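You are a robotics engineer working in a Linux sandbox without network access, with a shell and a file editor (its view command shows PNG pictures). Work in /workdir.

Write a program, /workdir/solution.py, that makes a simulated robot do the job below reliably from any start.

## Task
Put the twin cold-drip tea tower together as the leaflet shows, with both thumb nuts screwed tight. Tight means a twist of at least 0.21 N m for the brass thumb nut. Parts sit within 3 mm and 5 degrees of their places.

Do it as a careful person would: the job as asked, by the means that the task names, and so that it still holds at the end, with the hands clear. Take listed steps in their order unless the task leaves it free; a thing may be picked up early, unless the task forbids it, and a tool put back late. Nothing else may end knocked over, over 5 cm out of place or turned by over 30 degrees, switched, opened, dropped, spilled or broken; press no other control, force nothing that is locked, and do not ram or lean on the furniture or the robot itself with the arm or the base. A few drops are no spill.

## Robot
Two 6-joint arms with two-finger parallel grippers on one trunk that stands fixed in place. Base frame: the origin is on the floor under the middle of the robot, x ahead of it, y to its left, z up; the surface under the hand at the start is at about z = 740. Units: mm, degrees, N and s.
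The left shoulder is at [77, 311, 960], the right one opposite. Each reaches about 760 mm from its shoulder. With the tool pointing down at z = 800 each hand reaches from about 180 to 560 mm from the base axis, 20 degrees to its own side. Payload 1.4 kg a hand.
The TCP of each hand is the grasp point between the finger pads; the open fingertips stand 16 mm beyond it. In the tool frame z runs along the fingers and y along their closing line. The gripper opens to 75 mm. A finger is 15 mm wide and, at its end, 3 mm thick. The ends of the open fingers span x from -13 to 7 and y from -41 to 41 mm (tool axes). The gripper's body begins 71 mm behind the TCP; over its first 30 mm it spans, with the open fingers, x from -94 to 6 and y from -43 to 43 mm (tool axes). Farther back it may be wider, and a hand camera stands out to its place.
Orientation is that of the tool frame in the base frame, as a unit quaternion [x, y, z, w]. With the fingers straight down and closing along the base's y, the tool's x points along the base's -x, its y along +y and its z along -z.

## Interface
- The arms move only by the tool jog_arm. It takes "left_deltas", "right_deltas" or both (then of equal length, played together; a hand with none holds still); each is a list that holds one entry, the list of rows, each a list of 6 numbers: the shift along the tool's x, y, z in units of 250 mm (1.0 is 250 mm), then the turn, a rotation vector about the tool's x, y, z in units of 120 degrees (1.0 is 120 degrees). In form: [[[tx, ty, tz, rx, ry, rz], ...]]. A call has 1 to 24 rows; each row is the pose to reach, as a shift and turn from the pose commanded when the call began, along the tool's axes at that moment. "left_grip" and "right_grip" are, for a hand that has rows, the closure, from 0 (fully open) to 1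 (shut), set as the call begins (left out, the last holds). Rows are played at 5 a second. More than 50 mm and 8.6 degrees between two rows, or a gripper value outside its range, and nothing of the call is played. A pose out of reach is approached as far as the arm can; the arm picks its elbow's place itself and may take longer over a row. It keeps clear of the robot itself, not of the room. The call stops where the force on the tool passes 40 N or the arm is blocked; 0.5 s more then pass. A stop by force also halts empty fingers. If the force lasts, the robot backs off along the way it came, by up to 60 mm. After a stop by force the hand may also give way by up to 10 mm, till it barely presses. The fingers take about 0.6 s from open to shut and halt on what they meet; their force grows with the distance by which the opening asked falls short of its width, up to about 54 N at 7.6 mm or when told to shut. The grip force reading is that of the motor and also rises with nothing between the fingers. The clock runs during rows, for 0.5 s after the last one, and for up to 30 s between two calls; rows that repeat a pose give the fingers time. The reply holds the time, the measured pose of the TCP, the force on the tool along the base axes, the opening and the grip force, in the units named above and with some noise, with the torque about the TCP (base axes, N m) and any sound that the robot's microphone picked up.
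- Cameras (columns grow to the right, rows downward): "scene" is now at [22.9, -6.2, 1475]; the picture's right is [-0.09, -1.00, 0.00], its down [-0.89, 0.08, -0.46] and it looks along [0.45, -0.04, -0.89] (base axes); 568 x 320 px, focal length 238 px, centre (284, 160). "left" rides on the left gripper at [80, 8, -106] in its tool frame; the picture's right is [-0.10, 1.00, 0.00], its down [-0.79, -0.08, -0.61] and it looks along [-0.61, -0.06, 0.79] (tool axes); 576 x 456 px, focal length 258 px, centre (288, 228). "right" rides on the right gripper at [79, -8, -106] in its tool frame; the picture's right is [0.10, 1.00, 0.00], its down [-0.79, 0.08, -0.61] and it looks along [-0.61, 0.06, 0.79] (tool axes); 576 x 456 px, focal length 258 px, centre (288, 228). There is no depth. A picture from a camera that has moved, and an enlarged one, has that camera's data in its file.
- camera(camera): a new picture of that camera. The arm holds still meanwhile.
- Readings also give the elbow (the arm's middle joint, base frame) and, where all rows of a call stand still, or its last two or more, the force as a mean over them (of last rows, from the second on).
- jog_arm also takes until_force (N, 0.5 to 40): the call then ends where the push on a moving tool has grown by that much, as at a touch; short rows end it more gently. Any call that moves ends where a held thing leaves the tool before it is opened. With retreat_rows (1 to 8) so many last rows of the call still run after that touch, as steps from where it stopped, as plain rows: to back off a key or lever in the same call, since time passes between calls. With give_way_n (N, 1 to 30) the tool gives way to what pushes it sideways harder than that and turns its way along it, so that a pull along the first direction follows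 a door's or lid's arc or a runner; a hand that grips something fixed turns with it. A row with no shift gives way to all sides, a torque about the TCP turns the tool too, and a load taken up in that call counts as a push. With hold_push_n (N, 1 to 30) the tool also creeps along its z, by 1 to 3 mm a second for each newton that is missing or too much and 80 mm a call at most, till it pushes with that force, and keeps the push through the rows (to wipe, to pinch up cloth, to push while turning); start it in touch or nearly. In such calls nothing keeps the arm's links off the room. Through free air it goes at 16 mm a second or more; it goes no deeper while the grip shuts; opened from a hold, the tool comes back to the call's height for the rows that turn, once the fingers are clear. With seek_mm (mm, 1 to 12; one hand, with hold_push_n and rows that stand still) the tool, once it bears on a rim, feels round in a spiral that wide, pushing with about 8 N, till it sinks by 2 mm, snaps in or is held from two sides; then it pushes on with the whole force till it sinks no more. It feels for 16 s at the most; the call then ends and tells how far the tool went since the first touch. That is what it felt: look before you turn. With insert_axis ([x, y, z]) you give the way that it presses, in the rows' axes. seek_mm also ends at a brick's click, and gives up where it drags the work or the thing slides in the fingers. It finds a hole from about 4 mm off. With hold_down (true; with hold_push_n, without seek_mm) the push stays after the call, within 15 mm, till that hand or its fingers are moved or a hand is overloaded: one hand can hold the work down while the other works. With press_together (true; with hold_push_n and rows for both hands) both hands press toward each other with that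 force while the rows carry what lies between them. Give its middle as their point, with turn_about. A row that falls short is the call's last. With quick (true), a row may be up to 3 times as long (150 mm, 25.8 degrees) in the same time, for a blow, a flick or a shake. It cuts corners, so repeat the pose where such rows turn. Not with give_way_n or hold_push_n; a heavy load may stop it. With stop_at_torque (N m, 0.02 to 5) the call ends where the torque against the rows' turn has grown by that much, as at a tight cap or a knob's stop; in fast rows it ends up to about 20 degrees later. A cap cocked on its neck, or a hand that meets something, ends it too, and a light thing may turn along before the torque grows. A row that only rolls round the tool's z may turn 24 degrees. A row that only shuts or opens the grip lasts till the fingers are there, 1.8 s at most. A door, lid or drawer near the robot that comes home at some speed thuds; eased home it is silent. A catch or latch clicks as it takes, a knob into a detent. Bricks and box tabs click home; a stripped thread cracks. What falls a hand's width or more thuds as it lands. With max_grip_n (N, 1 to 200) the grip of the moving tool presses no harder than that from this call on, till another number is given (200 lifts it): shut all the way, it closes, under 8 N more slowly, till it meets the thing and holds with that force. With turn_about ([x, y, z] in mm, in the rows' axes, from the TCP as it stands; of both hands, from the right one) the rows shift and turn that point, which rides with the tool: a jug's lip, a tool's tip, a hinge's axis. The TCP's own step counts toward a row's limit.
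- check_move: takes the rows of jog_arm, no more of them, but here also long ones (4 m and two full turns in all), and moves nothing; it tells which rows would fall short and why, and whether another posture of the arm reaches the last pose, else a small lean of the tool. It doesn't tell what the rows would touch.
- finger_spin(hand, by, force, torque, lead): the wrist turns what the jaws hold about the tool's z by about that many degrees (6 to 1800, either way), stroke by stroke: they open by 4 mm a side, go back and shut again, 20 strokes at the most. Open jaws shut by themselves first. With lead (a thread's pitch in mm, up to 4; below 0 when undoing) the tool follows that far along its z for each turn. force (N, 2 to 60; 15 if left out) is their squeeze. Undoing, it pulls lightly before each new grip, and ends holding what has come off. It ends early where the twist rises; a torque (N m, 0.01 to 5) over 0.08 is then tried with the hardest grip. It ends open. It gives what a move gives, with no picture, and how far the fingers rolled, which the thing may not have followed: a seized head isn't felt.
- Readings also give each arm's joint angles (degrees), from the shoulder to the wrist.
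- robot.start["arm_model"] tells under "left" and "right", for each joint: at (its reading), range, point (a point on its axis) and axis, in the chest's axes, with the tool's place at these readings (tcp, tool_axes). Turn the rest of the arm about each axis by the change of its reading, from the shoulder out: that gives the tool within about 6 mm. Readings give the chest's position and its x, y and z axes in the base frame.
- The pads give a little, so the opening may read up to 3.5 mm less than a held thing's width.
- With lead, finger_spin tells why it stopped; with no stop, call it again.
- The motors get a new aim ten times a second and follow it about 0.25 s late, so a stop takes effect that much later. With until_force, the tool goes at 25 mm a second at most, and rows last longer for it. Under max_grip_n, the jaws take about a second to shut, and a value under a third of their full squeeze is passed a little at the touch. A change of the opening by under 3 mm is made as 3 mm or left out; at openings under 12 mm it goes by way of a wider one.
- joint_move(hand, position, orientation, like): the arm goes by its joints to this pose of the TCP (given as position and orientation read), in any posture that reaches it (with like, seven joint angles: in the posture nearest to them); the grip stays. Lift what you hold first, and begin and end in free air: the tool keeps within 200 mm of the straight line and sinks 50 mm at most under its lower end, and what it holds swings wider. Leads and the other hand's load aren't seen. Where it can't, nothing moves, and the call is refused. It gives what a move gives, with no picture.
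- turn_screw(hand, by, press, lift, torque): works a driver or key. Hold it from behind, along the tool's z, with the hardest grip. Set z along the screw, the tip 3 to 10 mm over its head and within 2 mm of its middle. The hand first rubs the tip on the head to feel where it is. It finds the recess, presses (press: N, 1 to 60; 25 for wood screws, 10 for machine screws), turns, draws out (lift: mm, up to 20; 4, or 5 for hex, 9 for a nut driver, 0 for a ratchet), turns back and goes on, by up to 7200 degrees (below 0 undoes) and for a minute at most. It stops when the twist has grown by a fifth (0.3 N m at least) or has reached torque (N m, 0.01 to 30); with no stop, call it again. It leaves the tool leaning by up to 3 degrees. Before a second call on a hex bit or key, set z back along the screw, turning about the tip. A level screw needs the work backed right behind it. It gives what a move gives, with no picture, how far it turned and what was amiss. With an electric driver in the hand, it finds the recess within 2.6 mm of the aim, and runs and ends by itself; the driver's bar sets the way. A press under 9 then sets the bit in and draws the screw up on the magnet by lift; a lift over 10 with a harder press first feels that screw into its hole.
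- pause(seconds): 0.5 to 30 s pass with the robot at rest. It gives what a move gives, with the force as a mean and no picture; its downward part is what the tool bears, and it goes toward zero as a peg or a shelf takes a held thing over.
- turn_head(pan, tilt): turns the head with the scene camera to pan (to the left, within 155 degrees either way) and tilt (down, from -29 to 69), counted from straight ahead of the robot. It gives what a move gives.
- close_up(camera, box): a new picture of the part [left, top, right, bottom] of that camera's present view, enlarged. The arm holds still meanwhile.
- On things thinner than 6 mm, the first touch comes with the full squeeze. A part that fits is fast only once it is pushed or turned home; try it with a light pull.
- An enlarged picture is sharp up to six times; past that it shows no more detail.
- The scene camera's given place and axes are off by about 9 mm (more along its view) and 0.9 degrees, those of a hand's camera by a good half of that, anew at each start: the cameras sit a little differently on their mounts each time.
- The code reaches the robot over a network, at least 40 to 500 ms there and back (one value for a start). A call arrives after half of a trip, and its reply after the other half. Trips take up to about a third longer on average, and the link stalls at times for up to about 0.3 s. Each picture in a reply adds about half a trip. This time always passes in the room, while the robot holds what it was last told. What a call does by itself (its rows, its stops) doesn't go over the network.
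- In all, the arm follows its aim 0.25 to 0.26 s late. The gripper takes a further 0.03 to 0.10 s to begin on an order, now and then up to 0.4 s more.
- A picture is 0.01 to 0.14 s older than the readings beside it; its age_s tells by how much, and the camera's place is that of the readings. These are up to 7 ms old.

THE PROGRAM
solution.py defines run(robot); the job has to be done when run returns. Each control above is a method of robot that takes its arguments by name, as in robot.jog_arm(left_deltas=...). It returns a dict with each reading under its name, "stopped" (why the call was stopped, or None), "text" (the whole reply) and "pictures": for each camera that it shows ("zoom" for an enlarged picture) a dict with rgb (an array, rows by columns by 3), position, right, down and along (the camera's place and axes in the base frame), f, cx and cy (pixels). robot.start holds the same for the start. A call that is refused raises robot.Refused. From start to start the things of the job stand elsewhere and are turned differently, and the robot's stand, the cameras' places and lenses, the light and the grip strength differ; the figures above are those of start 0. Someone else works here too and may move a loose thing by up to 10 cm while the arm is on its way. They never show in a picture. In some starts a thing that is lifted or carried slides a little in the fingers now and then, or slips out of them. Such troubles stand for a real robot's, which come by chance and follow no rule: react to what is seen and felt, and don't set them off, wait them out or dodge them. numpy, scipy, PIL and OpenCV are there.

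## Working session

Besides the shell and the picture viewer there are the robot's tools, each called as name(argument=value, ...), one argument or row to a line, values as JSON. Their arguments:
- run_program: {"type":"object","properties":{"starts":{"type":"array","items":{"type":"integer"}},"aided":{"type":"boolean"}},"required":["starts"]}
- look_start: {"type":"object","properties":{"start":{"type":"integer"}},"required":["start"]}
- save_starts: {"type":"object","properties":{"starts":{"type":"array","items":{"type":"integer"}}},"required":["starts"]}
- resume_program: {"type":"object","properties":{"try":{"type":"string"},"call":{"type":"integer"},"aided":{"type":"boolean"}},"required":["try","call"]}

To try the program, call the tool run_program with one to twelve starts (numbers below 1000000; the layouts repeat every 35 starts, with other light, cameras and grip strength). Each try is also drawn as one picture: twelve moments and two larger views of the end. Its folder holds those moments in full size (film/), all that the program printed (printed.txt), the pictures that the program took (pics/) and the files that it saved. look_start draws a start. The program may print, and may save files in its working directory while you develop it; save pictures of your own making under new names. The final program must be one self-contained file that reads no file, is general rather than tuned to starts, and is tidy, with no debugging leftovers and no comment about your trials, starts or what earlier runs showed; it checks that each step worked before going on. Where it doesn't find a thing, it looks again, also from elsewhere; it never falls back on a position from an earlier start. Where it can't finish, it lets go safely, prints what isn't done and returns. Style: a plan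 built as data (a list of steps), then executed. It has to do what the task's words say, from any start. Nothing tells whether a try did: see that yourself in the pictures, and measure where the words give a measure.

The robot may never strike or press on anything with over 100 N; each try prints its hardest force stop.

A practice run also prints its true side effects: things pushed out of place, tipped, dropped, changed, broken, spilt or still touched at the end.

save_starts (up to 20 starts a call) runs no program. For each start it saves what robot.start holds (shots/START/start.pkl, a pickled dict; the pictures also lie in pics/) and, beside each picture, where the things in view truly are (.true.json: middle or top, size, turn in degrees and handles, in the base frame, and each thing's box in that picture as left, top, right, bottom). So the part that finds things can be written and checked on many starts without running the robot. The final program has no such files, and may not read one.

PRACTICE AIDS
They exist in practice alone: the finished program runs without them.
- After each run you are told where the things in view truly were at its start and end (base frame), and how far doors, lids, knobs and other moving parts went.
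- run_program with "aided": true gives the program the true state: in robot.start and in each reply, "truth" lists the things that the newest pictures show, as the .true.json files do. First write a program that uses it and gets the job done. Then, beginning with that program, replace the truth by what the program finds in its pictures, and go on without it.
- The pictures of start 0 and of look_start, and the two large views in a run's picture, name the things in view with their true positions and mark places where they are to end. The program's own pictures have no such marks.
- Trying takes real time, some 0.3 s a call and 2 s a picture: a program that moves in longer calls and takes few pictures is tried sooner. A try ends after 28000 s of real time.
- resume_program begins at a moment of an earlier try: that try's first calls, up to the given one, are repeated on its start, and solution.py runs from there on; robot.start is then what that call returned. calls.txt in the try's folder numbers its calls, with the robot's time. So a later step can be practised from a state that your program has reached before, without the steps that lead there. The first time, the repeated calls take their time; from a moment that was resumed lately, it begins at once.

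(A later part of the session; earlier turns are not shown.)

```bash
cd /workdir; cat src/40_arm.py src/50_rig.py
```

```text
# ---------------------------------------------------------------------------- the arms

LIMITS = np.array([[-148, -88, 24, -88, 6, -118], [173, 118, 175, 88, 174, 118]]) * DEG
AXES = (2, 1, 1, 1, 2, 0)
STRAIGHT = np.array([0, 0, 90, 0, 90, 0]) * DEG
FLANGE = shift(166.3, 0, -44) @ spin(1, 90 * DEG)
MASSES = np.array([0, 1.47, 0.98, 0.47, 0.4, 0.7])
MASS_CENTRES = np.array([(0, 0, 0), (0, 0, 132), (122, 0, 54), (55, 0, 0), (35, 0, 0), (80, 0, 0)])
FLEX = np.array([0, 0.04, 0.08, 0.2, 0.5, 0]) * DEG
SLOP = np.array([0, 0.05, 0, 0.08, 0.05, 0]) * DEG
STIFFNESS = np.array([80, 80, 80, 10, 10, 10.0])
PLAY = np.array([0.115, 0, 0, 0, 0, 0]) * DEG


class Linkage:
    """Kinematics of one arm as its motors count, and the calibrated way from there to the true pose."""

    def __init__(self, side):
        self.links = pose(at=[(60, 300 * side, 960), (20, 0, 0), (0, 0, 264), (245, 0, 60), (74, 0, 0), (0, 0, 0)])
        self.side, self.signs = side, np.array([-side, 1, 1, 1, side, -side])
        self.trunk, self.offsets, self.flex = np.eye(4), np.zeros(6), FLEX.copy()

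    def steps(self, q):
        angles = (q - STRAIGHT) * self.signs
        return [self.links[j] @ spin(AXES[j], angles[..., j]) for j in range(6)]

    def frames(self, q):
        """Poses of the six links and the tool."""
        return np.stack(list(itertools.accumulate(self.steps(q) + [FLANGE], np.matmul)), -3)

    def forward(self, q):
        return self.frames(q)[..., 6, :, :]

    def backward(self, T):
        """Joint angles for tool poses; not a number where a pose is out of reach."""
        wrist = (T @ inverse(FLANGE))
        x, y, z = np.moveaxis(wrist[..., :3, 3] - self.links[0, :3, 3], -1, 0)
        azimuth = np.arctan2(y, x)
        M = spin(2, -azimuth) @ wrist
        pitch = np.arctan2(-M[..., 2, 0], M[..., 0, 0])
        yaw, roll = np.arcsin(np.clip(M[..., 1, 0], -1, 1)), np.arctan2(-M[..., 1, 2], M[..., 1, 1])
        out, up = np.hypot(x, y) - 20 - 74 * np.cos(pitch), z + 74 * np.sin(pitch)
        upper, fore, span = 264, np.hypot(245, 60), np.hypot(out, up)
        with np.errstate(invalid="ignore", divide="ignore"):
            shoulder = np.arctan2(out, up) - np.arccos((upper ** 2 + span ** 2 - fore ** 2) / (2 * upper * span))
            elbow = np.pi + np.arctan2(60, 245) - np.arccos((upper ** 2 + fore ** 2 - span ** 2) / (2 * upper * fore))
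        return np.stack([-self.side * azimuth, shoulder, elbow, pitch - shoulder - elbow + np.pi / 2,
                         np.pi / 2 + self.side * yaw, -self.side * roll], -1)

    def weight_torques(self, q):
        frames = self.frames(q)[..., :6, :3, :]
        centres = (frames @ np.c_[MASS_CENTRES, np.ones(6)][..., None])[..., 0]
        beyond = np.triu(np.ones((6, 6))) * MASSES
        levers = beyond @ centres - beyond.sum(1)[:, None] * frames[..., 3]
        axes = (frames[..., :3] @ np.eye(3)[list(AXES)][..., None])[..., 0] * self.signs[:, None]
        return (axes * np.cross(levers, -9.81e-3 * UP)).sum(-1)

    def strain(self, q, force, moment=(0, 0, 0)):
        """How far the joints have to be aimed beyond their angles for the tool to exert a force and a moment (N m)."""
        frames = self.frames(q)
        axes = (frames[..., :6, :3, :3] @ np.eye(3)[list(AXES)][..., None])[..., 0] * self.signs[:, None]
        levers = (frames[..., 6:, :3, 3] - frames[..., :6, :3, 3]) / 1000
        return (axes * (np.cross(levers, force) + moment)).sum(-1) / STIFFNESS

    def true_angles(self, q, drift=0):
        torques = self.weight_torques(q)
        return q + self.offsets + self.flex * torques + SLOP * np.tanh(torques / 0.05) - PLAY * drift

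    def true_frames(self, q, drift=0):
        return self.trunk @ self.frames(self.true_angles(q, drift))

    def angles_for(self, T):
        """The motor angles that bring the tool truly to these poses."""
        wanted = self.backward(inverse(self.trunk) @ T)
        return 2 * wanted - self.offsets - self.true_angles(wanted - self.offsets)


def leeway(q):
    """Degrees to the nearest joint limit; less where the wrist comes close to the shoulder's upright axis."""
    upper, fore, last = np.moveaxis(np.cumsum(q[..., 1:4], -1), -1, 0)
    out = 20 + 264 * np.sin(upper) + 245 * np.sin(fore) - 60 * np.cos(fore) + 74 * np.sin(last)
    return np.nan_to_num(np.minimum(np.minimum(q - LIMITS[0], LIMITS[1] - q).min(-1) / DEG, (out - 70) / 3), nan=-99)


def finger_shape(side):
    """A finger in the tool frame with the gripper shut. Sections are (z, least x, most x, thickness)."""
    sections = [(16, -9, 6, 3), (-10, -24, 5, 7), (-36, -53, 5, 16), (-54, -94, 5, 25), (-68, -94, 5, 25)]
    shape = Shape()
    for pair in zip(sections, sections[1:]):
        shape.hull(np.array([(x, side * y, z) for z, x0, x1, thick in pair for x in (x0, x1) for y in (0, thick)], float))
    return shape


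def hand_shape(side):
    """The gripper's body and motor, the camera's stalk and the camera."""
    shape = Shape().box((-94, 6), (-43, 43), (-90, -68)).box((-92, -16), (-29, 29), (-165, -90))
    shape.box((-16, 72), (-12, 12), (-130, -118))
    return shape.hull(np.array([(x, side * y, z) for x, z in ((80, -104), (99, -124), (84, -138), (64, -118)) for y in (-12, 22)], float))


LINK_SHAPES = {
    1: Shape().box((-40, 40), (-45, 45), (-30, 300)),
    2: Shape().box((-35, 270), (-42, 42), (20, 98)),
    3: Shape().box((-30, 105), (-35, 35), (-35, 75)),
    4: Shape().box((-35, 40), (-32, 32), (-32, 32)),
}
DECK = Thing(Shape().box((-200, 166), (-402, 402), (850, 892)), np.eye(4))
POSTS = Thing(Shape().box((-40, 40), (-40, 40), (890, 1440)).box((10, 110), (250, 350), (890, 1000))
              .box((10, 110), (-350, -250), (890, 1000)), np.eye(4))


# ---------------------------------------------------------------------------- hands and cameras

FULL_WIDTH, EMPTY = 75.0, 5.0
PARKED = np.array([-100, -10, 105, 80, 90, 0]) * DEG
ROW_SHIFT, ROW_TURN = 44.0, 7.8 * DEG
LAG = np.array([0.2, 0.3, 0.4, 0.45, 0.15, 0.25]) * DEG


class Trouble(Exception):
    """Something did not work as meant."""


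class Blocked(Trouble):
    """A move was stopped."""


def camera_pose(picture):
    u, _, v = np.linalg.svd(np.transpose([picture["right"], picture["down"], picture["along"]]))
    return pose(u @ v, picture["position"])


class Hand(Linkage):
    """One arm: what its motors read, what they were last told, and what it holds."""

    def __init__(self, name, start):
        super().__init__(1 if name == "left" else -1)
        self.name, self.q, self.aim, self.drift, self.held, self.grip = name, None, None, 0, None, None
        self.note(start)
        self.aim, self.bias, self.in_step = self.q, np.zeros(6), False
        self.lens, self.eye_error = start["pictures"][name], np.eye(4)
        self.mount = inverse(self.forward(self.q)) @ camera_pose(self.lens)
        self.body, self.fingers = hand_shape(self.side), [finger_shape(side) for side in SIDES]
        self.finger_skins = [finger.skin(8) for finger in self.fingers]
        self.skins = [(link, shape.skin(32), 14) for link, shape in LINK_SHAPES.items()] + [(6, self.body.skin(15), 4)]

    def note(self, reply):
        T = pose(Rotation.from_quat(reply[self.name + "_orientation"]).as_matrix(), reply[self.name + "_position"])
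        q = self.backward(T)
        if np.isnan(q).any():
            q = np.delete(reply[self.name + "_joint angles"], 2) * DEG
        if self.q is not None and abs(q[0] - self.q[0]) > 0.06 * DEG:
            self.drift = np.sign(self.aim[0] - q[0])
        self.q, self.width = q, reply[self.name + "_width"]

    def tool(self):
        return self.true_frames(self.q, self.drift)[6]

    def wanted(self):
        """The pose that the arm was last meant to take; its aim lies beyond that by the bias."""
        return self.true_frames(self.aim - self.bias)[6]

    def eye(self):
        return self.tool() @ self.mount @ self.eye_error

    def parts(self):
        frames = self.true_frames(self.q, self.drift)
        return ([Thing(shape, frames[link]) for link, shape in LINK_SHAPES.items()] + [Thing(self.body, frames[6])]
                + [Thing(finger, frames[6] @ shift(0, side * self.width / 2, 0)) for side, finger in zip(SIDES, self.fingers)])

    def load(self):
        return apply(self.grip, self.held.shape.skin(12)) if self.held else None

    def points(self, q, width, load=None):
        """Points on the arm's surface at each posture, and the extra room that each is to be given."""
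        frames = self.true_frames(q).astype(np.float32)
        skins = self.skins + [(6, skin + (0, side * width / 2, 0), 0) for side, skin in zip(SIDES, self.finger_skins)]
        if load is not None:
            skins = skins + [(6, load, 0)]
        points = np.concatenate([apply(frames[:, link], skin).astype(np.float32) for link, skin, _ in skins], 1)
        return points, np.concatenate([np.full(len(skin), room, np.float32) for _, skin, room in skins])


def clearance(points, extra, things, enough, floor=-np.inf):
    """For each set of points, its least distance from the things and the floor, up to what is enough."""
    gaps = np.minimum(points[..., 2] - floor - extra, enough)
    flat, flat_gaps, flat_extra = points.reshape(-1, 3), gaps.reshape(-1), np.tile(extra, len(points))
    x, y, z = np.ascontiguousarray(flat.T)
    for thing in things:
        corners = thing.corners()
        low, high = corners.min(0) - enough - 14, corners.max(0) + enough + 14
        near = np.flatnonzero((z < high[2]) & (y > low[1]) & (y < high[1]) & (x > low[0]) & (x < high[0]))
        if len(near):
            planes, local = thing.planes().astype(np.float32), flat[near].T
            depth = np.min([(solid[:, :3] @ local + solid[:, 3:]).max(0) for solid in planes], 0)
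            flat_gaps[near] = np.minimum(flat_gaps[near], depth - flat_extra[near])
    return gaps.min(1)


class Rig:
    """The robot's controls, in calibrated terms, and the things known to be around it."""

    def __init__(self, robot):
        self.robot, self.things, self.fences, self.base, self.bare = robot, [], [], None, None
        self.toppled, self.misses, self.caddy_load = {"tank", "chamber"}, [], []
        self.random, self.variety = np.random.default_rng(0), 0.0
        self.hands = [Hand(name, robot.start) for name in ("left", "right")]
        self.head_lens, self.head_error = robot.start["pictures"]["scene"], np.eye(4)

    def call(self, control, **arguments):
        try:
            reply = getattr(self.robot, control)(**arguments)
        except self.robot.Refused as refusal:
            raise Trouble(f"{control} was refused: {refusal}") from None
        if "left_position" in reply:
            for hand in self.hands:
                hand.note(reply)
                if hand.held:
                    hand.held.T = hand.tool() @ hand.grip
        return reply

    def play(self, hand, postures, opening=None, **options):
        """Plays one row for each posture. The opening, in mm, is set as the first row begins."""
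        if np.isnan(postures).any():
            raise Trouble(f"a move is out of the {hand.name} arm's reach")
        if not hand.in_step and np.any(postures != hand.aim):
            self.catch_up(hand)
        for first in range(0, len(postures), 24):
            part = np.array(postures[first:first + 24])
            steps = inverse(hand.forward(hand.aim)) @ hand.forward(part)
            rows = np.c_[steps[:, :3, 3] / 250, Rotation.from_matrix(steps[:, :3, :3]).as_rotvec() / (120 * DEG)]
            if opening is not None:
                options[hand.name + "_grip"] = float(np.clip(1 - opening / FULL_WIDTH, 0, 1))
            before, hand.aim = hand.aim, part[-1]
            try:
                reply = self.call("jog_arm", **{hand.name + "_deltas": [rows.tolist()]}, **options)
            except Trouble:
                hand.aim = before
                raise
            if reply["stopped"] or "out of reach" in reply["text"] or np.abs(hand.aim - hand.q).max() > 12 * DEG:
                hand.aim, hand.in_step = hand.q, False
                raise Blocked(reply["stopped"] or f"the {hand.name} arm fell short")
            if hand.held and hand.width < EMPTY:
                raise Trouble(f"the {hand.held.kind} has slipped out of the fingers")
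        return reply

    def catch_up(self, hand):
        """Makes the arm's present pose its aim, which is unknown at the start and after a stop."""
        T = hand.forward(hand.q)
        hand.aim, hand.bias = hand.q, np.zeros(6)
        self.call("joint_move", hand=hand.name, position=T[:3, 3].tolist(),
                  orientation=Rotation.from_matrix(T[:3, :3]).as_quat().tolist(), like=np.insert(hand.q / DEG, 2, 0).tolist())
        hand.in_step = True

    def rows_along(self, hand, way):
        """Postures for rows that follow a dense way and ease off at both of its ends."""
        poses = hand.forward(way)
        steps = inverse(poses[:-1]) @ poses[1:]
        effort = np.maximum(np.linalg.norm(steps[:, :3, 3], axis=1) / ROW_SHIFT,
                            Rotation.from_matrix(steps[:, :3, :3]).magnitude() / ROW_TURN)
        effort = np.r_[0, np.cumsum(np.maximum(effort, np.abs(np.diff(way, axis=0)).max(1) / (12 * DEG)) + 1e-9)]
        count = int(effort[-1]) + 3
        speeds = np.minimum(1, 0.35 * np.minimum(np.arange(count) + 1, count - np.arange(count)))
        marks = np.cumsum(speeds) / speeds.sum() * effort[-1]
        return np.transpose([np.interp(marks, effort, angles) for angles in way.T])

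    def swing(self, hand, corners, opening=None):
        """Moves through the postures, straight in joint angles."""
        corners = [hand.aim] + list(corners)
        legs = [self.rows_along(hand, np.linspace(a, b, 30)) for a, b in zip(corners, corners[1:])]
        return self.play(hand, np.vstack(legs), opening)

    def other(self, hand):
        return self.hands[hand is self.hands[0]]

    def holder(self, thing):
        return next((hand for hand in self.hands if hand.held is thing), None)

    def tower(self):
        return [thing for thing in self.things if thing.seat is not None]

    def loose(self):
        return [thing for thing in self.things if thing.seat is None]

    def obstacles(self, hand):
        return [thing for thing in self.things if thing is not hand.held] + self.fences + self.other(hand).parts()

    def room(self, hand, q, width, obstacles, load=None, enough=30):
        """Clearance at each posture; far below zero beyond the joints' range. Gaps to the arm's own body count double."""
        gaps, good = np.full(len(q), -99.0), np.flatnonzero(leeway(q) > 0)
        upper_arm, wrist = Thing(LINK_SHAPES[1], np.eye(4)), len(hand.skins[0][1]) + len(hand.skins[1][1])
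        for first in range(0, len(good), 200):
            chunk = good[first:first + 200]
            points, extra = hand.points(q[chunk], width, load)
            from_shoulder = apply(inverse(hand.true_frames(q[chunk])[:, 1]).astype(np.float32), points[:, wrist:])
            gaps[chunk] = np.min([clearance(points, extra, obstacles, enough, TABLE),
                                  2 * clearance(points[:, wrist:], extra[wrist:], [DECK, POSTS], enough / 2),
                                  2 * clearance(from_shoulder, extra[wrist:], [upper_arm], enough / 2)], 0)
        return gaps

    def route(self, hand, goal, width, margin=30):
        """Postures that lead to the goal with room to spare; near a tight end less room will do."""
        obstacles, load = self.obstacles(hand), hand.load()
        ends = np.clip([hand.aim, goal], LIMITS[0] + 1e-3, LIMITS[1] - 1e-3)
        end_rooms, end_places = self.room(hand, ends, width, obstacles, load, margin), hand.forward(ends)[:, :3, 3]

        def free(a, b):
            way = np.linspace(a, b, int(np.abs(b - a).max() / (2 * DEG)) + 3)
            away = np.linalg.norm(hand.forward(way)[:, None, :3, 3] - end_places, axis=2)
            needed = np.minimum((end_rooms - 2 + 0.25 * np.maximum(away - 20, 0)).min(1), margin - 1)
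            return all((self.room(hand, way[k::4], width, obstacles, load, margin) >= needed[k::4]).all() for k in (2, 0, 1, 3))

        if free(*ends):
            return [goal]
        tools = hand.true_frames(ends)[:, 6]
        offsets = [[0, 0, up] - back * T[:3, 2] for T in tools for up in (0, 50, 110, 180, 260) for back in (0, 50, 110)]
        vias = np.vstack([hand.angles_for(moved(np.repeat(tools, 15, 0), offsets)),
                          ends.mean(0) + self.random.normal(size=(150, 6)) * (np.abs(ends[1] - ends[0]) / 2 + 25 * DEG), [PARKED]])
        nodes = np.vstack([ends, vias[self.room(hand, vias, width, obstacles, load, margin) >= min(margin - 1, end_rooms.min())]])
        lengths = np.abs((nodes[:, None] - nodes) * (1.3, 1.3, 1, 0.8, 0.7, 0.6)).max(2) + 0.25
        lengths[0, 1] = lengths[1, 0] = np.inf
        proven = set()
        for _ in range(250):
            before = dijkstra(lengths, indices=1, return_predecessors=True)[1]
            if before[0] < 0:
                break
            chain = [0]
            while chain[-1] != 1:
                chain.append(before[chain[-1]])
            for a, b in zip(chain, chain[1:]):
                if (a, b) not in proven and not free(nodes[a], nodes[b]):
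                    lengths[a, b] = lengths[b, a] = np.inf
                    break
                proven.add((a, b))
            else:
                return list(nodes[chain[1:-1]]) + [goal]
        if margin > 12:
            return self.route(hand, goal, width, margin / 2)
        raise Trouble(f"no free way for the {hand.name} arm")

    def travel(self, hand, goal, opening=None, margin=30):
        if np.abs(goal - hand.aim).max() > 0.1 * DEG or opening is not None:
            self.swing(hand, self.route(hand, goal, max(hand.width, opening or 0), margin), opening)
            hand.bias = np.zeros(6)

    def glide(self, hand, T, pace=10, **options):
        """Moves the tool straight to a pose by about the pace, in mm, for each row."""
        start = hand.wanted()
        twist = twist_of(inverse(start) @ T)
        count = int(max(np.linalg.norm(twist[:3]) / pace, np.linalg.norm(twist[3:]) / (0.3 * pace * DEG))) + 1
        way = hand.angles_for(np.array([blend(start, T, share) for share in np.r_[1:count + 1, count] / count]))
        if leeway(way).min() < -1:
            raise Trouble(f"a straight move is out of the {hand.name} arm's reach")
        return self.play(hand, way + hand.bias, **options)

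    def settle(self, hand, T, back, tolerance, points=((0, 0, 0),), tries=6):
        """Comes up to a pose from behind, again and again, till friction lets the tool's points stop close enough."""
        goal = hand.angles_for(T)
        away = hand.angles_for(moved(T, 14 * back)) - goal
        if not hand.bias.any():
            hand.bias = -LAG * np.sign(away)
        away = np.sign(away) * np.maximum(np.abs(away), 1.2 * DEG)
        for attempt in range(tries):
            self.play(hand, goal + hand.bias + np.outer([0.7, 1, 1, 0.75, 0.5, 0.3, 0.13, 0, 0], away))
            misses = apply(hand.tool(), points) - apply(T, points)
            miss = np.linalg.norm(misses - 0.7 * np.outer(misses @ back, back), axis=1).max()
            if miss < tolerance * (1 + 0.15 * attempt):
                break
            hand.bias = hand.bias + (0.55 if attempt else 0.8) * np.clip(goal - hand.q, -DEG, DEG)
        return miss

    def set_opening(self, hand, opening, **options):
        self.play(hand, hand.aim[None], opening, **options)

    def turn_head(self, pan, tilt):
        self.call("turn_head", pan=pan, tilt=tilt)
        self.head_lens = self.call("camera", camera="scene")["pictures"]["scene"]

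    def eye(self, hand):
        """Pose of a hand's camera, or of the head's for no hand."""
        return hand.eye() if hand else camera_pose(self.head_lens) @ self.head_error

    def pixels(self, hand, points):
        lens, local = hand.lens if hand else self.head_lens, apply(inverse(self.eye(hand)), points)
        return local[:, :2] / np.maximum(local[:, 2:], 1) * lens["f"] + (lens["cx"], lens["cy"])

    def snap(self, hand, box):
        return self.call("close_up", camera=hand.name if hand else "scene", box=[int(v) for v in box])["pictures"]["zoom"]

    def look(self, hand, points=None, border=8):
        """A view from a hand's camera or the head's, enlarged so that the points fill it."""
        size = np.array((hand.lens if hand else self.head_lens)["rgb"].shape[1::-1])
        pixels = np.array([(0, 0), size]) if points is None else np.clip(self.pixels(hand, points), 0, size)
        span = size * np.clip(((np.ptp(pixels, axis=0) + 2 * border) / size).max(), 1 / 6, 1)
        low = np.clip((pixels.min(0) + pixels.max(0) - span) / 2, 0, size - span)
        picture = self.snap(hand, np.r_[low, low + span].round())
        return self.view(hand, picture["rgb"], picture["f"], (picture["cx"], picture["cy"]), camera_pose(picture))

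    def view(self, hand, rgb, f, centre, given, turn=np.eye(4)):
        parts = [DECK] + [part for h in self.hands for part in h.parts()]
        blockers = grown(planes_of(parts), 2 if hand else 4) @ self.eye(hand) @ turn
        view = View(rgb, f, centre, blockers[blockers[..., 3].max(1) > 0])
        view.hand, view.given, view.turn, view.stances = hand, given, turn, {h: (tuple(h.q), h.drift) for h in self.hands}
        return view


class Fit(Adjustment):
    """An adjustment whose cameras ride on the robot. Reaches tell for some things by how many mm they may be off."""

    def __init__(self, rig, reaches=(), calibrated=True):
        super().__init__()
        self.rig, self.reaches, self.jitter = rig, {rig.base: 0.25, **dict(reaches)}, (0.12 if calibrated else 0.06) * DEG
        self.tools, self.cameras, self.arms, self.anchors = {}, {}, {}, {}
        self.head = self.node(np.eye(4), spread(0.6, 0.05) if calibrated else spread((7, 7, 11), 0.8))
        for hand in rig.hands:
            root = self.node(hand.trunk @ hand.links[0], spread(0.3, 0.02) if calibrated else spread((12, 4, 4), (0.3, 0.7, 0)))
            eye = self.node(hand.eye_error, spread(0.35, 0.05) if calibrated else spread(2.8, 0.45))
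            joints = np.full(6, 0.04) if calibrated else np.array([1.0, 0.4, 0.8, 2.8, 1.5, 1.9])
            self.arms[hand] = root, eye, self.unknowns(6), self.unknowns(6), joints * DEG, FLEX * (0 if calibrated else 0.3)

    def tool(self, hand, view):
        key = hand, view.stances[hand]
        if key not in self.tools:
            root, _, offsets, flexes, offset_sigmas, flex_sigmas = self.arms[hand]
            q, noise = np.array(key[1][0]), self.unknowns(6)
            node, torques = Node(root, inverse(hand.links[0])), hand.weight_torques(q)
            for j, step in enumerate(hand.steps(hand.true_angles(q, key[1][1]))):
                basis = np.outer(np.eye(6)[3 + AXES[j]] * hand.signs[j], [offset_sigmas[j], flex_sigmas[j] * torques[j], self.jitter])
                node = Node(node, step, np.array([offsets[j], flexes[j], noise[j]]), basis)
            self.tools[key] = Node(node, FLANGE)
        return self.tools[key]

    def camera(self, view):
        if view not in self.cameras:
            if view.hand:
                mount = Node(self.tool(view.hand, view), inverse(view.hand.forward(np.array(view.stances[view.hand][0]))) @ view.given)
                node = under(mount, self.arms[view.hand][1])
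            else:
                node = Node(None, view.given @ self.rig.head_error, self.head.columns, self.head.basis)
            self.cameras[view] = Node(node, view.turn)
        return self.cameras[view]

    def anchor(self, thing):
        """The node of a thing, with the freedom that its situation leaves it. A held thing's is in the tool frame."""
        if thing not in self.anchors:
            reach, holder, parent, T = self.reaches.get(thing, 2.0), self.rig.holder(thing), None, thing.T
            about = pose(spin(2, heading(T))[:3, :3], thing.centre())
            if holder:
                about, T, doubts = np.eye(4), holder.grip, spread((reach, 0.7, reach), (0.25 * reach, 1.2 * reach, 0.25 * reach))
            elif thing is self.rig.base:
                doubts = spread((reach, reach, 0), (0, 0, reach / 3))
            elif thing.seat is not None:
                parent, T = self.anchor(self.rig.base), inverse(self.rig.base.T) @ T
                about, doubts = T, spread(reach / 3, reach / (10 if thing.kind == "shelf" else 3))
                if thing.kind == "nut":
                    doubts = spread((0.2, 0.2, reach / 2), 0)
            elif thing.kind == "shelf":
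                doubts = spread((reach, reach, min(reach, 5)), (min(reach, 5), min(reach / 2, 3), reach / 2))
            elif thing.kind in BULKY:
                doubts = spread((reach, reach, 0), (0, 0, reach / 2))
            elif standing(T) and (T[2, 3] < TABLE + 14 or thing.kind == "nut"):
                doubts = spread((reach, reach, min(reach, 3) if thing.kind in ("tank", "chamber") else 0.5), (0.7, 0.7, 0))
            else:
                doubts = spread((reach, reach, min(reach, 2.5)), 1.5 * reach)
            self.anchors[thing] = Node(self.node(about, doubts, parent), inverse(about) @ T)
        return self.anchors[thing]

    def place(self, thing, view):
        holder = self.rig.holder(thing)
        return under(self.tool(holder, view), self.anchor(thing)) if holder else self.anchor(thing)

    def spot(self, view, thing, **options):
        others = planes_of(t for t in self.rig.things if t is not thing)
        return self.see(view, self.camera(view), self.place(thing, view), thing.shape, others, **options)

    def spot_tower(self, view, without=(), **options):
        """Fits all that is built so far as one shape."""
        shape, built = Shape(), [thing for thing in self.rig.tower() if thing not in without]
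        for thing in built:
            shape.join(thing.shape, inverse(self.rig.base.T) @ thing.T)
        others = planes_of(t for t in self.rig.things if t not in built)
        return self.see(view, self.camera(view), self.anchor(self.rig.base), shape, others, slack=0.25, **options)

    def commit(self):
        """Makes the estimate what is known of the things."""
        if self.rig.base in self.anchors:
            change = self.pose(self.anchors[self.rig.base]) @ inverse(self.rig.base.T)
            for thing in self.rig.tower():
                thing.T = change @ thing.T
        for thing, node in self.anchors.items():
            holder, thing.T = self.rig.holder(thing), self.pose(node)
            if holder:
                holder.grip, thing.T = thing.T, holder.tool() @ thing.T

    def adopt(self):
        """Makes the estimate the robot's calibration."""
        self.rig.head_error = self.rig.head_error @ self.pose(self.head)
        for hand, (root, eye, offsets, flexes, offset_sigmas, flex_sigmas) in self.arms.items():
            hand.trunk, hand.eye_error = self.pose(root) @ inverse(hand.links[0]), self.pose(eye)
            hand.offsets, hand.flex = hand.offsets + offset_sigmas * self.x[offsets], hand.flex + flex_sigmas * self.x[flexes]
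```

```bash
cd /workdir; cat src/60_survey.py src/65_calibration.py
```

```text
# ---------------------------------------------------------------------------- finding things

FIELD = (110, 900), (-760, 680)
MAP_STEP = 1.2

# Logarithms of red and of blue over green, against the table's, and how far each may stray.
TINTS = {
    "base": (0.18, 0.19, 0.08, 0.10), "shelf": (0.38, 0.00, 0.16, 0.22), "spacer": (0.34, -0.85, 0.16, 0.45),
    "flask": (0.06, 0.08, 0.08, 0.09), "chamber": (0.85, -1.10, 0.35, 0.80), "filter": (0.17, 0.17, 0.08, 0.10),
    "tank": (-0.37, 0.47, 0.28, 0.22), "lid": (0.50, -0.13, 0.22, 0.28), "needle": (1.30, -0.25, 0.55, 0.50),
    "nut": (0.55, -1.30, 0.22, 0.75), "caddy": (0.45, -0.70, 0.20, 0.50), "rack": (0.42, -0.45, 0.14, 0.30),
    "leaflet": (0.19, 0.13, 0.08, 0.10),
}
STOCK = {"leaflet": 1, "caddy": 1, "rack": 1, "shelf": 2, "tank": 2, "chamber": 2, "lid": 2, "filter": 2, "flask": 2,
         "spacer": 4, "nut": 2, "needle": 2}
CADDY_PLACES = ([("spacer", x, 0, 8) for x in (-90, -30, 30, 90)] + [("nut", x, 60, 80) for x in (-90, -30)]
                + [("needle", x, 60, 3) for x in (30, 90)])


def overhead(rig, xs=FIELD[0], ys=FIELD[1], zoom=3.0):
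    """The head's view of a part of the table, put together from close-ups and turned to look straight down."""
    eye, size = rig.eye(None), np.array(rig.head_lens["rgb"].shape[1::-1])
    down = pose([[0, -1, 0], [-1, 0, 0], [0, 0, -1]], eye[:3, 3])
    f = (eye[2, 3] - TABLE) / MAP_STEP
    corners = np.array(list(itertools.product(xs, ys, [TABLE])))
    local = apply(inverse(down), corners)[:, :2] / MAP_STEP
    centre, extent = -local.min(0), np.ptp(local, axis=0).astype(int)
    rays = (inverse(eye) @ down)[:3, :3] @ np.array([[1, 0, 0.5 - centre[0]], [0, 1, 0.5 - centre[1]], [0, 0, f]])
    pixels = np.clip(rig.pixels(None, corners), 0, size)
    low, high, span = pixels.min(0), pixels.max(0), np.round(size / zoom)
    starts = [np.clip(np.linspace(a, b - s, int(np.ceil((b - a - 2) / (s - 2)))) if b - a > s else [(a + b - s) / 2], 0, n - s)
              for a, b, s, n in zip(low, high, span, size)]
    rgb = np.zeros((extent[1], extent[0], 3), np.uint8)
    for corner in itertools.product(*starts):
        tile = rig.snap(None, np.r_[np.floor(corner), np.floor(corner) + span])
        lens = np.array([[tile["f"], 0, tile["cx"] - 0.5], [0, tile["f"], tile["cy"] - 0.5], [0, 0, 1]])
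        cv2.warpPerspective(np.ascontiguousarray(tile["rgb"]), lens @ rays, tuple(extent), rgb,
                            cv2.INTER_LINEAR | cv2.WARP_INVERSE_MAP, cv2.BORDER_TRANSPARENT)
    return rig.view(None, rgb, f, centre, camera_pose(rig.head_lens), inverse(eye) @ down)


class BareTable:
    """Tells from an overhead view how far points are from the nearest spot that is not bare table."""

    def __init__(self, rig, view):
        pixels = np.stack(np.meshgrid(*map(np.arange, view.size)), -1)
        strays = np.abs(cv2.blur(view.tints(pixels), (5, 5)) - view.table_tint(pixels[::9, ::9].reshape(-1, 2))).max(2)
        self.distances = MAP_STEP * cv2.distanceTransform((strays < 0.13).astype(np.uint8), cv2.DIST_L2, 3)
        self.corner = (rig.eye(None) @ view.turn)[:2, 3] + MAP_STEP * view.centre[::-1]

    def __call__(self, points):
        cells = np.clip((self.corner - points[..., :2]) / MAP_STEP, 0, np.array(self.distances.shape) - 1).astype(int)
        return self.distances[cells[..., 0], cells[..., 1]]


def resting_poses(kind, toppled):
    """The ways in which a thing may rest on the table with its middle over the origin."""
    shape = SHAPES[kind]
    if kind in BULKY:
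        turns = spin(2, np.arange(*BULKY[kind], 3) * DEG)
    elif toppled:
        tilts = {"tank": (48, 70, 90), "chamber": (52, 70, 90), "filter": (100,), "needle": (85,), "nut": (90,)}.get(kind, (90,))
        turns = [spin(2, a * DEG) @ spin(1, tilt * DEG) for tilt in tilts for a in range(0, 360, 12)]
        turns += [spin(1, np.pi)] * (kind in ("lid", "flask", "tank", "chamber"))
    else:
        turns = [np.eye(4)]
    lift = 9 if kind == "shelf" else 0
    return [moved(T, np.r_[-apply(T, shape.centre())[:2], TABLE + lift - apply(T, np.vstack(shape.corners))[:, 2].min()]) for T in turns]


def scan(rig, view, kind, poses, region):
    """Tries the poses all over a region of the table; gives those that look most like the thing, best first."""
    shape, camera, others = SHAPES[kind], rig.eye(view.hand) @ view.turn, planes_of(rig.things)
    back, big = inverse(camera), kind in BULKY
    step = 8 if big else 3.5
    spots = np.stack(np.meshgrid(np.arange(*region[0], step), np.arange(*region[1], step), 0), -1).reshape(-1, 3)
    ground = apply(back, spots[::max(1, len(spots) // 1500)] + TABLE * UP)
    ground = ground[view.visible(camera, ground, others)]
    if len(ground) < 20:
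        return []
    wanted = view.table_tint(view.project(ground)) + TINTS[kind][:2]

    def likeness(local):
        return 1 / (1 + (((view.tints(view.project(local)) - wanted) / TINTS[kind][2:]) ** 2).sum(-1) ** 2)

    middles = apply(back, spots + apply(poses[0], shape.core()).mean(0))
    near = np.array([(0, 0, 0), (1, 0, 0), (-1, 0, 0), (0, 1, 0), (0, -1, 0)]) * (25 if big else 9)
    keep = view.inside(view.project(middles), -15) & (np.max([likeness(middles + d) for d in near], 0) > 0.5)
    keep[keep] = np.any([view.visible(camera, middles[keep] + d, others) for d in near[1:]], 0)
    spots, found = spots[keep], []
    if not keep.any():
        return []
    offsets = (spots @ camera[:3, :3]).astype(np.float32)[:, None]
    cell_size = (0.3 if big else 0.16) * np.median(np.linalg.norm(ground, axis=1))
    cells = np.floor(spots[:, :2] / cell_size) @ (1, 1000)
    colours = np.array([likeness(apply(back @ T, shape.core()[:16]).astype(np.float32) + offsets).mean(1) for T in poses])
    ranked = sorted(((colours[k, cells == cell].max(), k, cell) for k in range(len(poses)) for cell in np.unique(cells)), reverse=True)
    for best, k, cell in ranked[:400]:
        if best < 0.3:
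            break
        members = np.flatnonzero((cells == cell) & (colours[k] > 0.55 * best))
        middle = spots[members].mean(0)
        T = moved(poses[k], middle)
        points, normals, _, scale = view.outline(camera, shape, T, others[:0], 14 if big else 7)
        if len(points) >= 10:
            local = apply(back @ T, points).astype(np.float32) + offsets[members] - (middle @ camera[:3, :3]).astype(np.float32)
            blur = min((0, 1.2, 2.5, 5), key=lambda b: abs(b - 0.4 * step * scale))
            scores = view.match(view.project(local), normals, blur) * (0.4 + 0.6 * colours[k, members])
            for _ in range(2):
                at = spots[members[scores.argmax()]]
                found.append((scores.max(), moved(poses[k], at)))
                scores[np.linalg.norm(spots[members] - at, axis=1) < 30] = 0
    return sorted(found, key=lambda entry: -entry[0])


def overlaps(thing, others):
    inner = np.c_[apply(thing.T, thing.shape.core()), np.ones(len(thing.shape.core()))]
    return any(((other.planes() @ inner.T).max(1).min(0) < -1).mean() > 0.1
               or other.kind == thing.kind and np.linalg.norm(other.centre() - thing.centre()) < 25 for other in others)


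def find(rig, view, kind, count, region=FIELD, calibrated=True):
    """Adds up to count things of a kind that the view shows and that are not known yet."""
    poses = resting_poses(kind, False) + (resting_poses(kind, True) if kind in rig.toppled - set(BULKY) else [])
    fitted, tried = [], []
    for score, T in scan(rig, view, kind, poses, region):
        thing = Thing(SHAPES[kind], T, kind)
        if len(tried) >= 4 * count + 2 or score < 0.3:
            break
        if sum(np.linalg.norm(thing.centre() - centre) < 30 for centre in tried) < 3 and not overlaps(thing, rig.things):
            tried.append(thing.centre())
            fit = Fit(rig, {thing: 5}, calibrated)
            sighting = fit.spot(view, thing, least=0.5)
            fit.commit()
            if sighting.used:
                fitted.append((sighting.quality + score, thing))
    added = []
    for _, thing in sorted(fitted, key=lambda entry: -entry[0]):
        missed = sum(k == kind and np.linalg.norm(centre - thing.centre()) < 25 for k, centre in rig.misses)
        if len(added) < count and missed % 3 < 2 and not overlaps(thing, rig.things):
            NOTE("found", kind, thing.centre(), float(np.degrees(np.arccos(np.clip(thing.T[2, 2], -1, 1)))), float(_))
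            added.append(thing)
            rig.things.append(thing)
    return added


def locate(rig, views, thing, reaches, against_tower=False):
    """Fits a thing to the views within each of the reaches. Gives the best fit and its sightings, or no fit."""
    outcomes = []
    for rank, reach in enumerate(reaches):
        if rank < 2 or not outcomes:
            fit = Fit(rig, {thing: reach})
            for view in views * against_tower:
                fit.spot_tower(view, {thing}, least=0.4)
            sightings = [fit.spot(view, thing, least=0.42) for view in views]
            NOTE("   locate", thing.kind, reach, [s.quality for s in sightings], [s.count for s in sightings])
            if any(s.used for s in sightings):
                quality = np.average([s.quality for s in sightings], weights=[min(s.count, 100) for s in sightings])
                outcomes.append((quality - 0.04 * rank, fit, sightings))
    return max(outcomes, key=lambda outcome: outcome[0], default=(0, None, []))[1:]


# ---------------------------------------------------------------------------- taking stock

UNSURVEYED = Thing(Shape().box(*FIELD, (TABLE, TABLE + 100)), np.eye(4))


def viewpoints(rig, hand, target, distances, margin, count=2500):
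    """Postures with room around them from which a hand's camera has the target just above the fingers."""
    forward = unit(rig.random.normal(size=(count, 3)))
    forward[:, 2] = -np.abs(forward[:, 2])
    right = unit(np.cross(forward, rig.random.normal(size=(count, 3))))
    places = target - forward * rig.random.uniform(*distances, (count, 1))
    cameras = pose(np.stack([right, np.cross(forward, right), forward], -1), places) @ spin(0, -12 * DEG)
    q = hand.angles_for(cameras @ inverse(hand.mount @ hand.eye_error))
    q = q[leeway(q) > 6]
    return q[rig.room(hand, q, hand.width, rig.obstacles(hand), hand.load(), margin) >= margin - 0.1]


def tour(q, count, start):
    """Some of the postures that differ most from each other, in a short order."""
    chosen = [q[np.linalg.norm(q - q.mean(0), axis=1).argmax()]]
    while len(chosen) < count:
        chosen.append(q[np.linalg.norm((q[:, None] - chosen) / q.std(0) ** 0.5, axis=2).min(1).argmax()])
    for _ in range(count):
        start = chosen.pop(np.abs(chosen - start).max(1).argmin())
        yield start


def calibrate(rig, base, overview):
    """Finds the errors of the joints and of the three cameras from many views of the tower's base."""
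    fit = Fit(rig, {base: 25}, calibrated=False)
    fit.spot(overview, base)
    for hand in rig.hands:
        postures = viewpoints(rig, hand, apply(base.T, (0, 0, 90)), (240, 450), 50, 9000)
        if len(postures) < 12:
            raise Trouble(f"the {hand.name} hand cannot look at the base")
        seen = 0
        for q in tour(postures, 9, hand.aim):
            rig.travel(hand, q, margin=45)
            view = rig.look(hand, base.corners(), 45)
            seen += fit.spot(view, base, least=0.45).used
            view.forget()
        rig.travel(hand, PARKED, margin=45)
        if seen < 6:
            raise Trouble(f"the {hand.name} hand's camera could not be calibrated")
    if not fit.spot(rig.look(None, base.corners()), base, least=0.5).used:
        raise Trouble("the base has not stayed in its place")
    fit.polish(2)
    TRACE(fit, "calibration")
    fit.adopt()
    fit.commit()


def tower_corners(rig):
    return np.vstack([thing.corners() for thing in rig.tower()])


def follow_tower(rig, view):
    """Checks in a view from the head that the tower has not moved, and finds it again if it has."""
    outcomes = []
    for reach in (2, 12, 50, 50):
        fit = Fit(rig, {rig.base: reach})
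        fit.random = rig.random
        sighting = fit.spot_tower(view, least=0.45)
        NOTE("tower", reach, sighting.quality, sighting.count, twist_of(inverse(rig.base.T) @ fit.pose(fit.anchor(rig.base))))
        outcomes.append((sighting.quality - 0.05 * (reach > 2), fit, sighting.used))
        if sighting.quality > 0.62 or reach == 2 and sighting.count < 150:
            break
    _, fit, seen = max(outcomes, key=lambda outcome: outcome[0])
    ends = [(side * ROD_X, 0, 0) for side in SIDES]
    if np.abs(apply(fit.pose(fit.anchor(rig.base)), ends) - apply(rig.base.T, ends)).max() > 2:
        fit.commit()
    return seen or len(outcomes) == 1


def lacking(rig):
    kinds = [thing.kind for thing in rig.things]
    return {kind: count - kinds.count(kind) for kind, count in STOCK.items() if kinds.count(kind) < count}


def forget(rig, part):
    """Gives a part up as lost; it may now lie anyhow."""
    rig.things.remove(part)
    rig.misses.append((part.kind, part.centre()))
    rig.toppled.add(part.kind)


def caddy_of(rig):
    return next((thing for thing in rig.things if thing.kind == "caddy"), None)


def in_caddy(caddy, thing):
    return caddy is not None and any(kind == thing.kind and np.linalg.norm(apply(caddy.T, at) - thing.T[:3, 3]) < 12 for kind, *at in CADDY_PLACES)


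def gather(rig, view, region=FIELD, hints=()):
    """Adds those of the lacking things that a view shows: on the table, in the caddy or at a hinted pose."""
    for kind in STOCK:
        caddy = caddy_of(rig)
        guesses = [(k, caddy.T @ shift(*at)) for k, *at in CADDY_PLACES if caddy] + list(hints)
        for thing in [Thing(SHAPES[k], T, k) for k, T in guesses if k == kind]:
            if kind in lacking(rig) and not overlaps(thing, [t for t in rig.things if t.kind == kind]):
                fit = Fit(rig, {thing: 3})
                sighting = fit.spot(view, thing, least=0.6)
                if sighting.used and sighting.count > 25:
                    fit.commit()
                    rig.things.append(thing)
                    NOTE("guessed", kind, thing.centre(), sighting.quality, sighting.count)
        if kind in lacking(rig) and find(rig, view, kind, lacking(rig)[kind], region) and kind == "caddy":
            rig.things += [Thing(SHAPES[k], caddy_of(rig).T @ shift(*at), k) for k, *at in rig.caddy_load]


def places_to_search(rig, view):
    """Points all over the table, first those around which the head saw least."""
    camera, places = rig.eye(None) @ view.turn, []
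    for x, y in itertools.product((270, 500, 720), (-560, -290, -20, 250, 520)):
        patch = np.array(list(itertools.product(np.arange(x - 100, x + 120, 15), np.arange(y - 135, y + 135, 15), [TABLE + 20])), float)
        unseen = ~view.visible(camera, apply(inverse(camera), patch), planes_of(rig.things))
        places.append((unseen.mean() - 0.0004 * np.hypot(x - 400, y / 2) + 0.05 * rig.random.normal(), np.array([x, y, TABLE + 20])))
    return [place for _, place in sorted(places, key=lambda entry: -entry[0])]


def look_closely(rig, target, half_width, steep=True):
    """A view of the surroundings of a point from a free hand, in a list that is empty if neither can look at it."""
    for hand in sorted(rig.hands, key=lambda h: -h.side * target[1]):
        q = viewpoints(rig, hand, target, (2 * half_width + 60, 2 * half_width + 160), 35)
        if len(q) and not hand.held:
            eyes = (hand.true_frames(q)[:, 6] @ hand.mount)[:, :3, 3]
            things = planes_of(t for t in rig.things + [DECK] if np.linalg.norm(t.centre() - target) > 30)
            ring = target + 0.3 * half_width * np.vstack([np.eye(3), -np.eye(3)[:2]])
            merits = [-hidden(ring, eye, things).mean() + 0.1 * rig.random.normal() + steep * unit(eye - target)[2] for eye in eyes[:60]]
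            rig.travel(rig.other(hand), PARKED)
            rig.travel(hand, q[np.argmax(merits)], FULL_WIDTH)
            return [rig.look(hand, target + half_width * np.vstack([np.eye(3), -np.eye(3)]))]
    return []


def take_stock(rig, hints=()):
    """Checks all that is known from above, and looks for what is lacking, from close by if need be."""
    for hand in rig.hands:
        rig.travel(hand, PARKED)
    view, caddy = overhead(rig), caddy_of(rig)
    rig.bare = BareTable(rig, view)
    if not follow_tower(rig, view):
        raise Trouble("the tower is not to be seen")
    for thing in [thing for thing in rig.loose() if not in_caddy(caddy, thing)]:
        fit = Fit(rig, {thing: 1.5})
        sighting = fit.spot(view, thing, least=0.5)
        if not sighting.used and sighting.count > 25:
            NOTE("gone", thing.kind, thing.centre(), sighting.quality, sighting.count)
            load = [t for t in rig.loose() if thing is caddy and in_caddy(caddy, t)]
            if thing is caddy:
                rig.caddy_load = [(t.kind, *apply(inverse(caddy.T), t.T[:3, 3])) for t in load]
            rig.things = [t for t in rig.things if t not in load + [thing]]
    gather(rig, view, hints=hints)
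    rig.fences = [UNSURVEYED]
    try:
        last_seen = [centre for kind, centre in rig.misses[-1:] if kind in lacking(rig)]
        for place in last_seen + [apply(T, SHAPES[kind].centre()) for kind, T in hints] + places_to_search(rig, view):
            if not set(lacking(rig)) - {"leaflet", "rack"}:
                break
            NOTE("searching", str(lacking(rig)), place)
            for view in look_closely(rig, place, 150):
                gather(rig, view, place[:2, None] + (-190, 190), hints)
        for hand in rig.hands:
            rig.travel(hand, PARKED)
    finally:
        rig.fences = []


def survey(rig, _):
    """Parks the arms high above whatever stands on the table, calibrates them, and finds all things."""
    rig.things, rig.base, rig.caddy_load = [], None, CADDY_PLACES
    for hand in rig.hands:
        if np.abs(hand.aim - PARKED).max() > 5 * DEG:
            lifted = np.maximum(hand.q - np.array([0, 22, 0, 0, 0, 0]) * DEG, LIMITS[0])
            rig.swing(hand, [lifted, np.r_[min(lifted[0], -35 * DEG), lifted[1:]], PARKED], FULL_WIDTH)
    rig.turn_head(-5 + rig.variety * rig.random.normal(), 59)
    view = overhead(rig)
    find(rig, view, "leaflet", 1, calibrated=False)
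    for base in find(rig, view, "base", 1, calibrated=False):
        base.T, rig.fences = base.T @ spin(2, np.pi * (base.T[0, 0] > 0)), [UNSURVEYED]
        try:
            calibrate(rig, base, view)
        except Trouble:
            for hand in rig.hands:
                rig.travel(hand, PARKED, margin=45)
            raise
        rig.things, rig.base, base.seat = [base], base, np.eye(4)
        return take_stock(rig)
    raise Trouble("the base is not to be seen")
```

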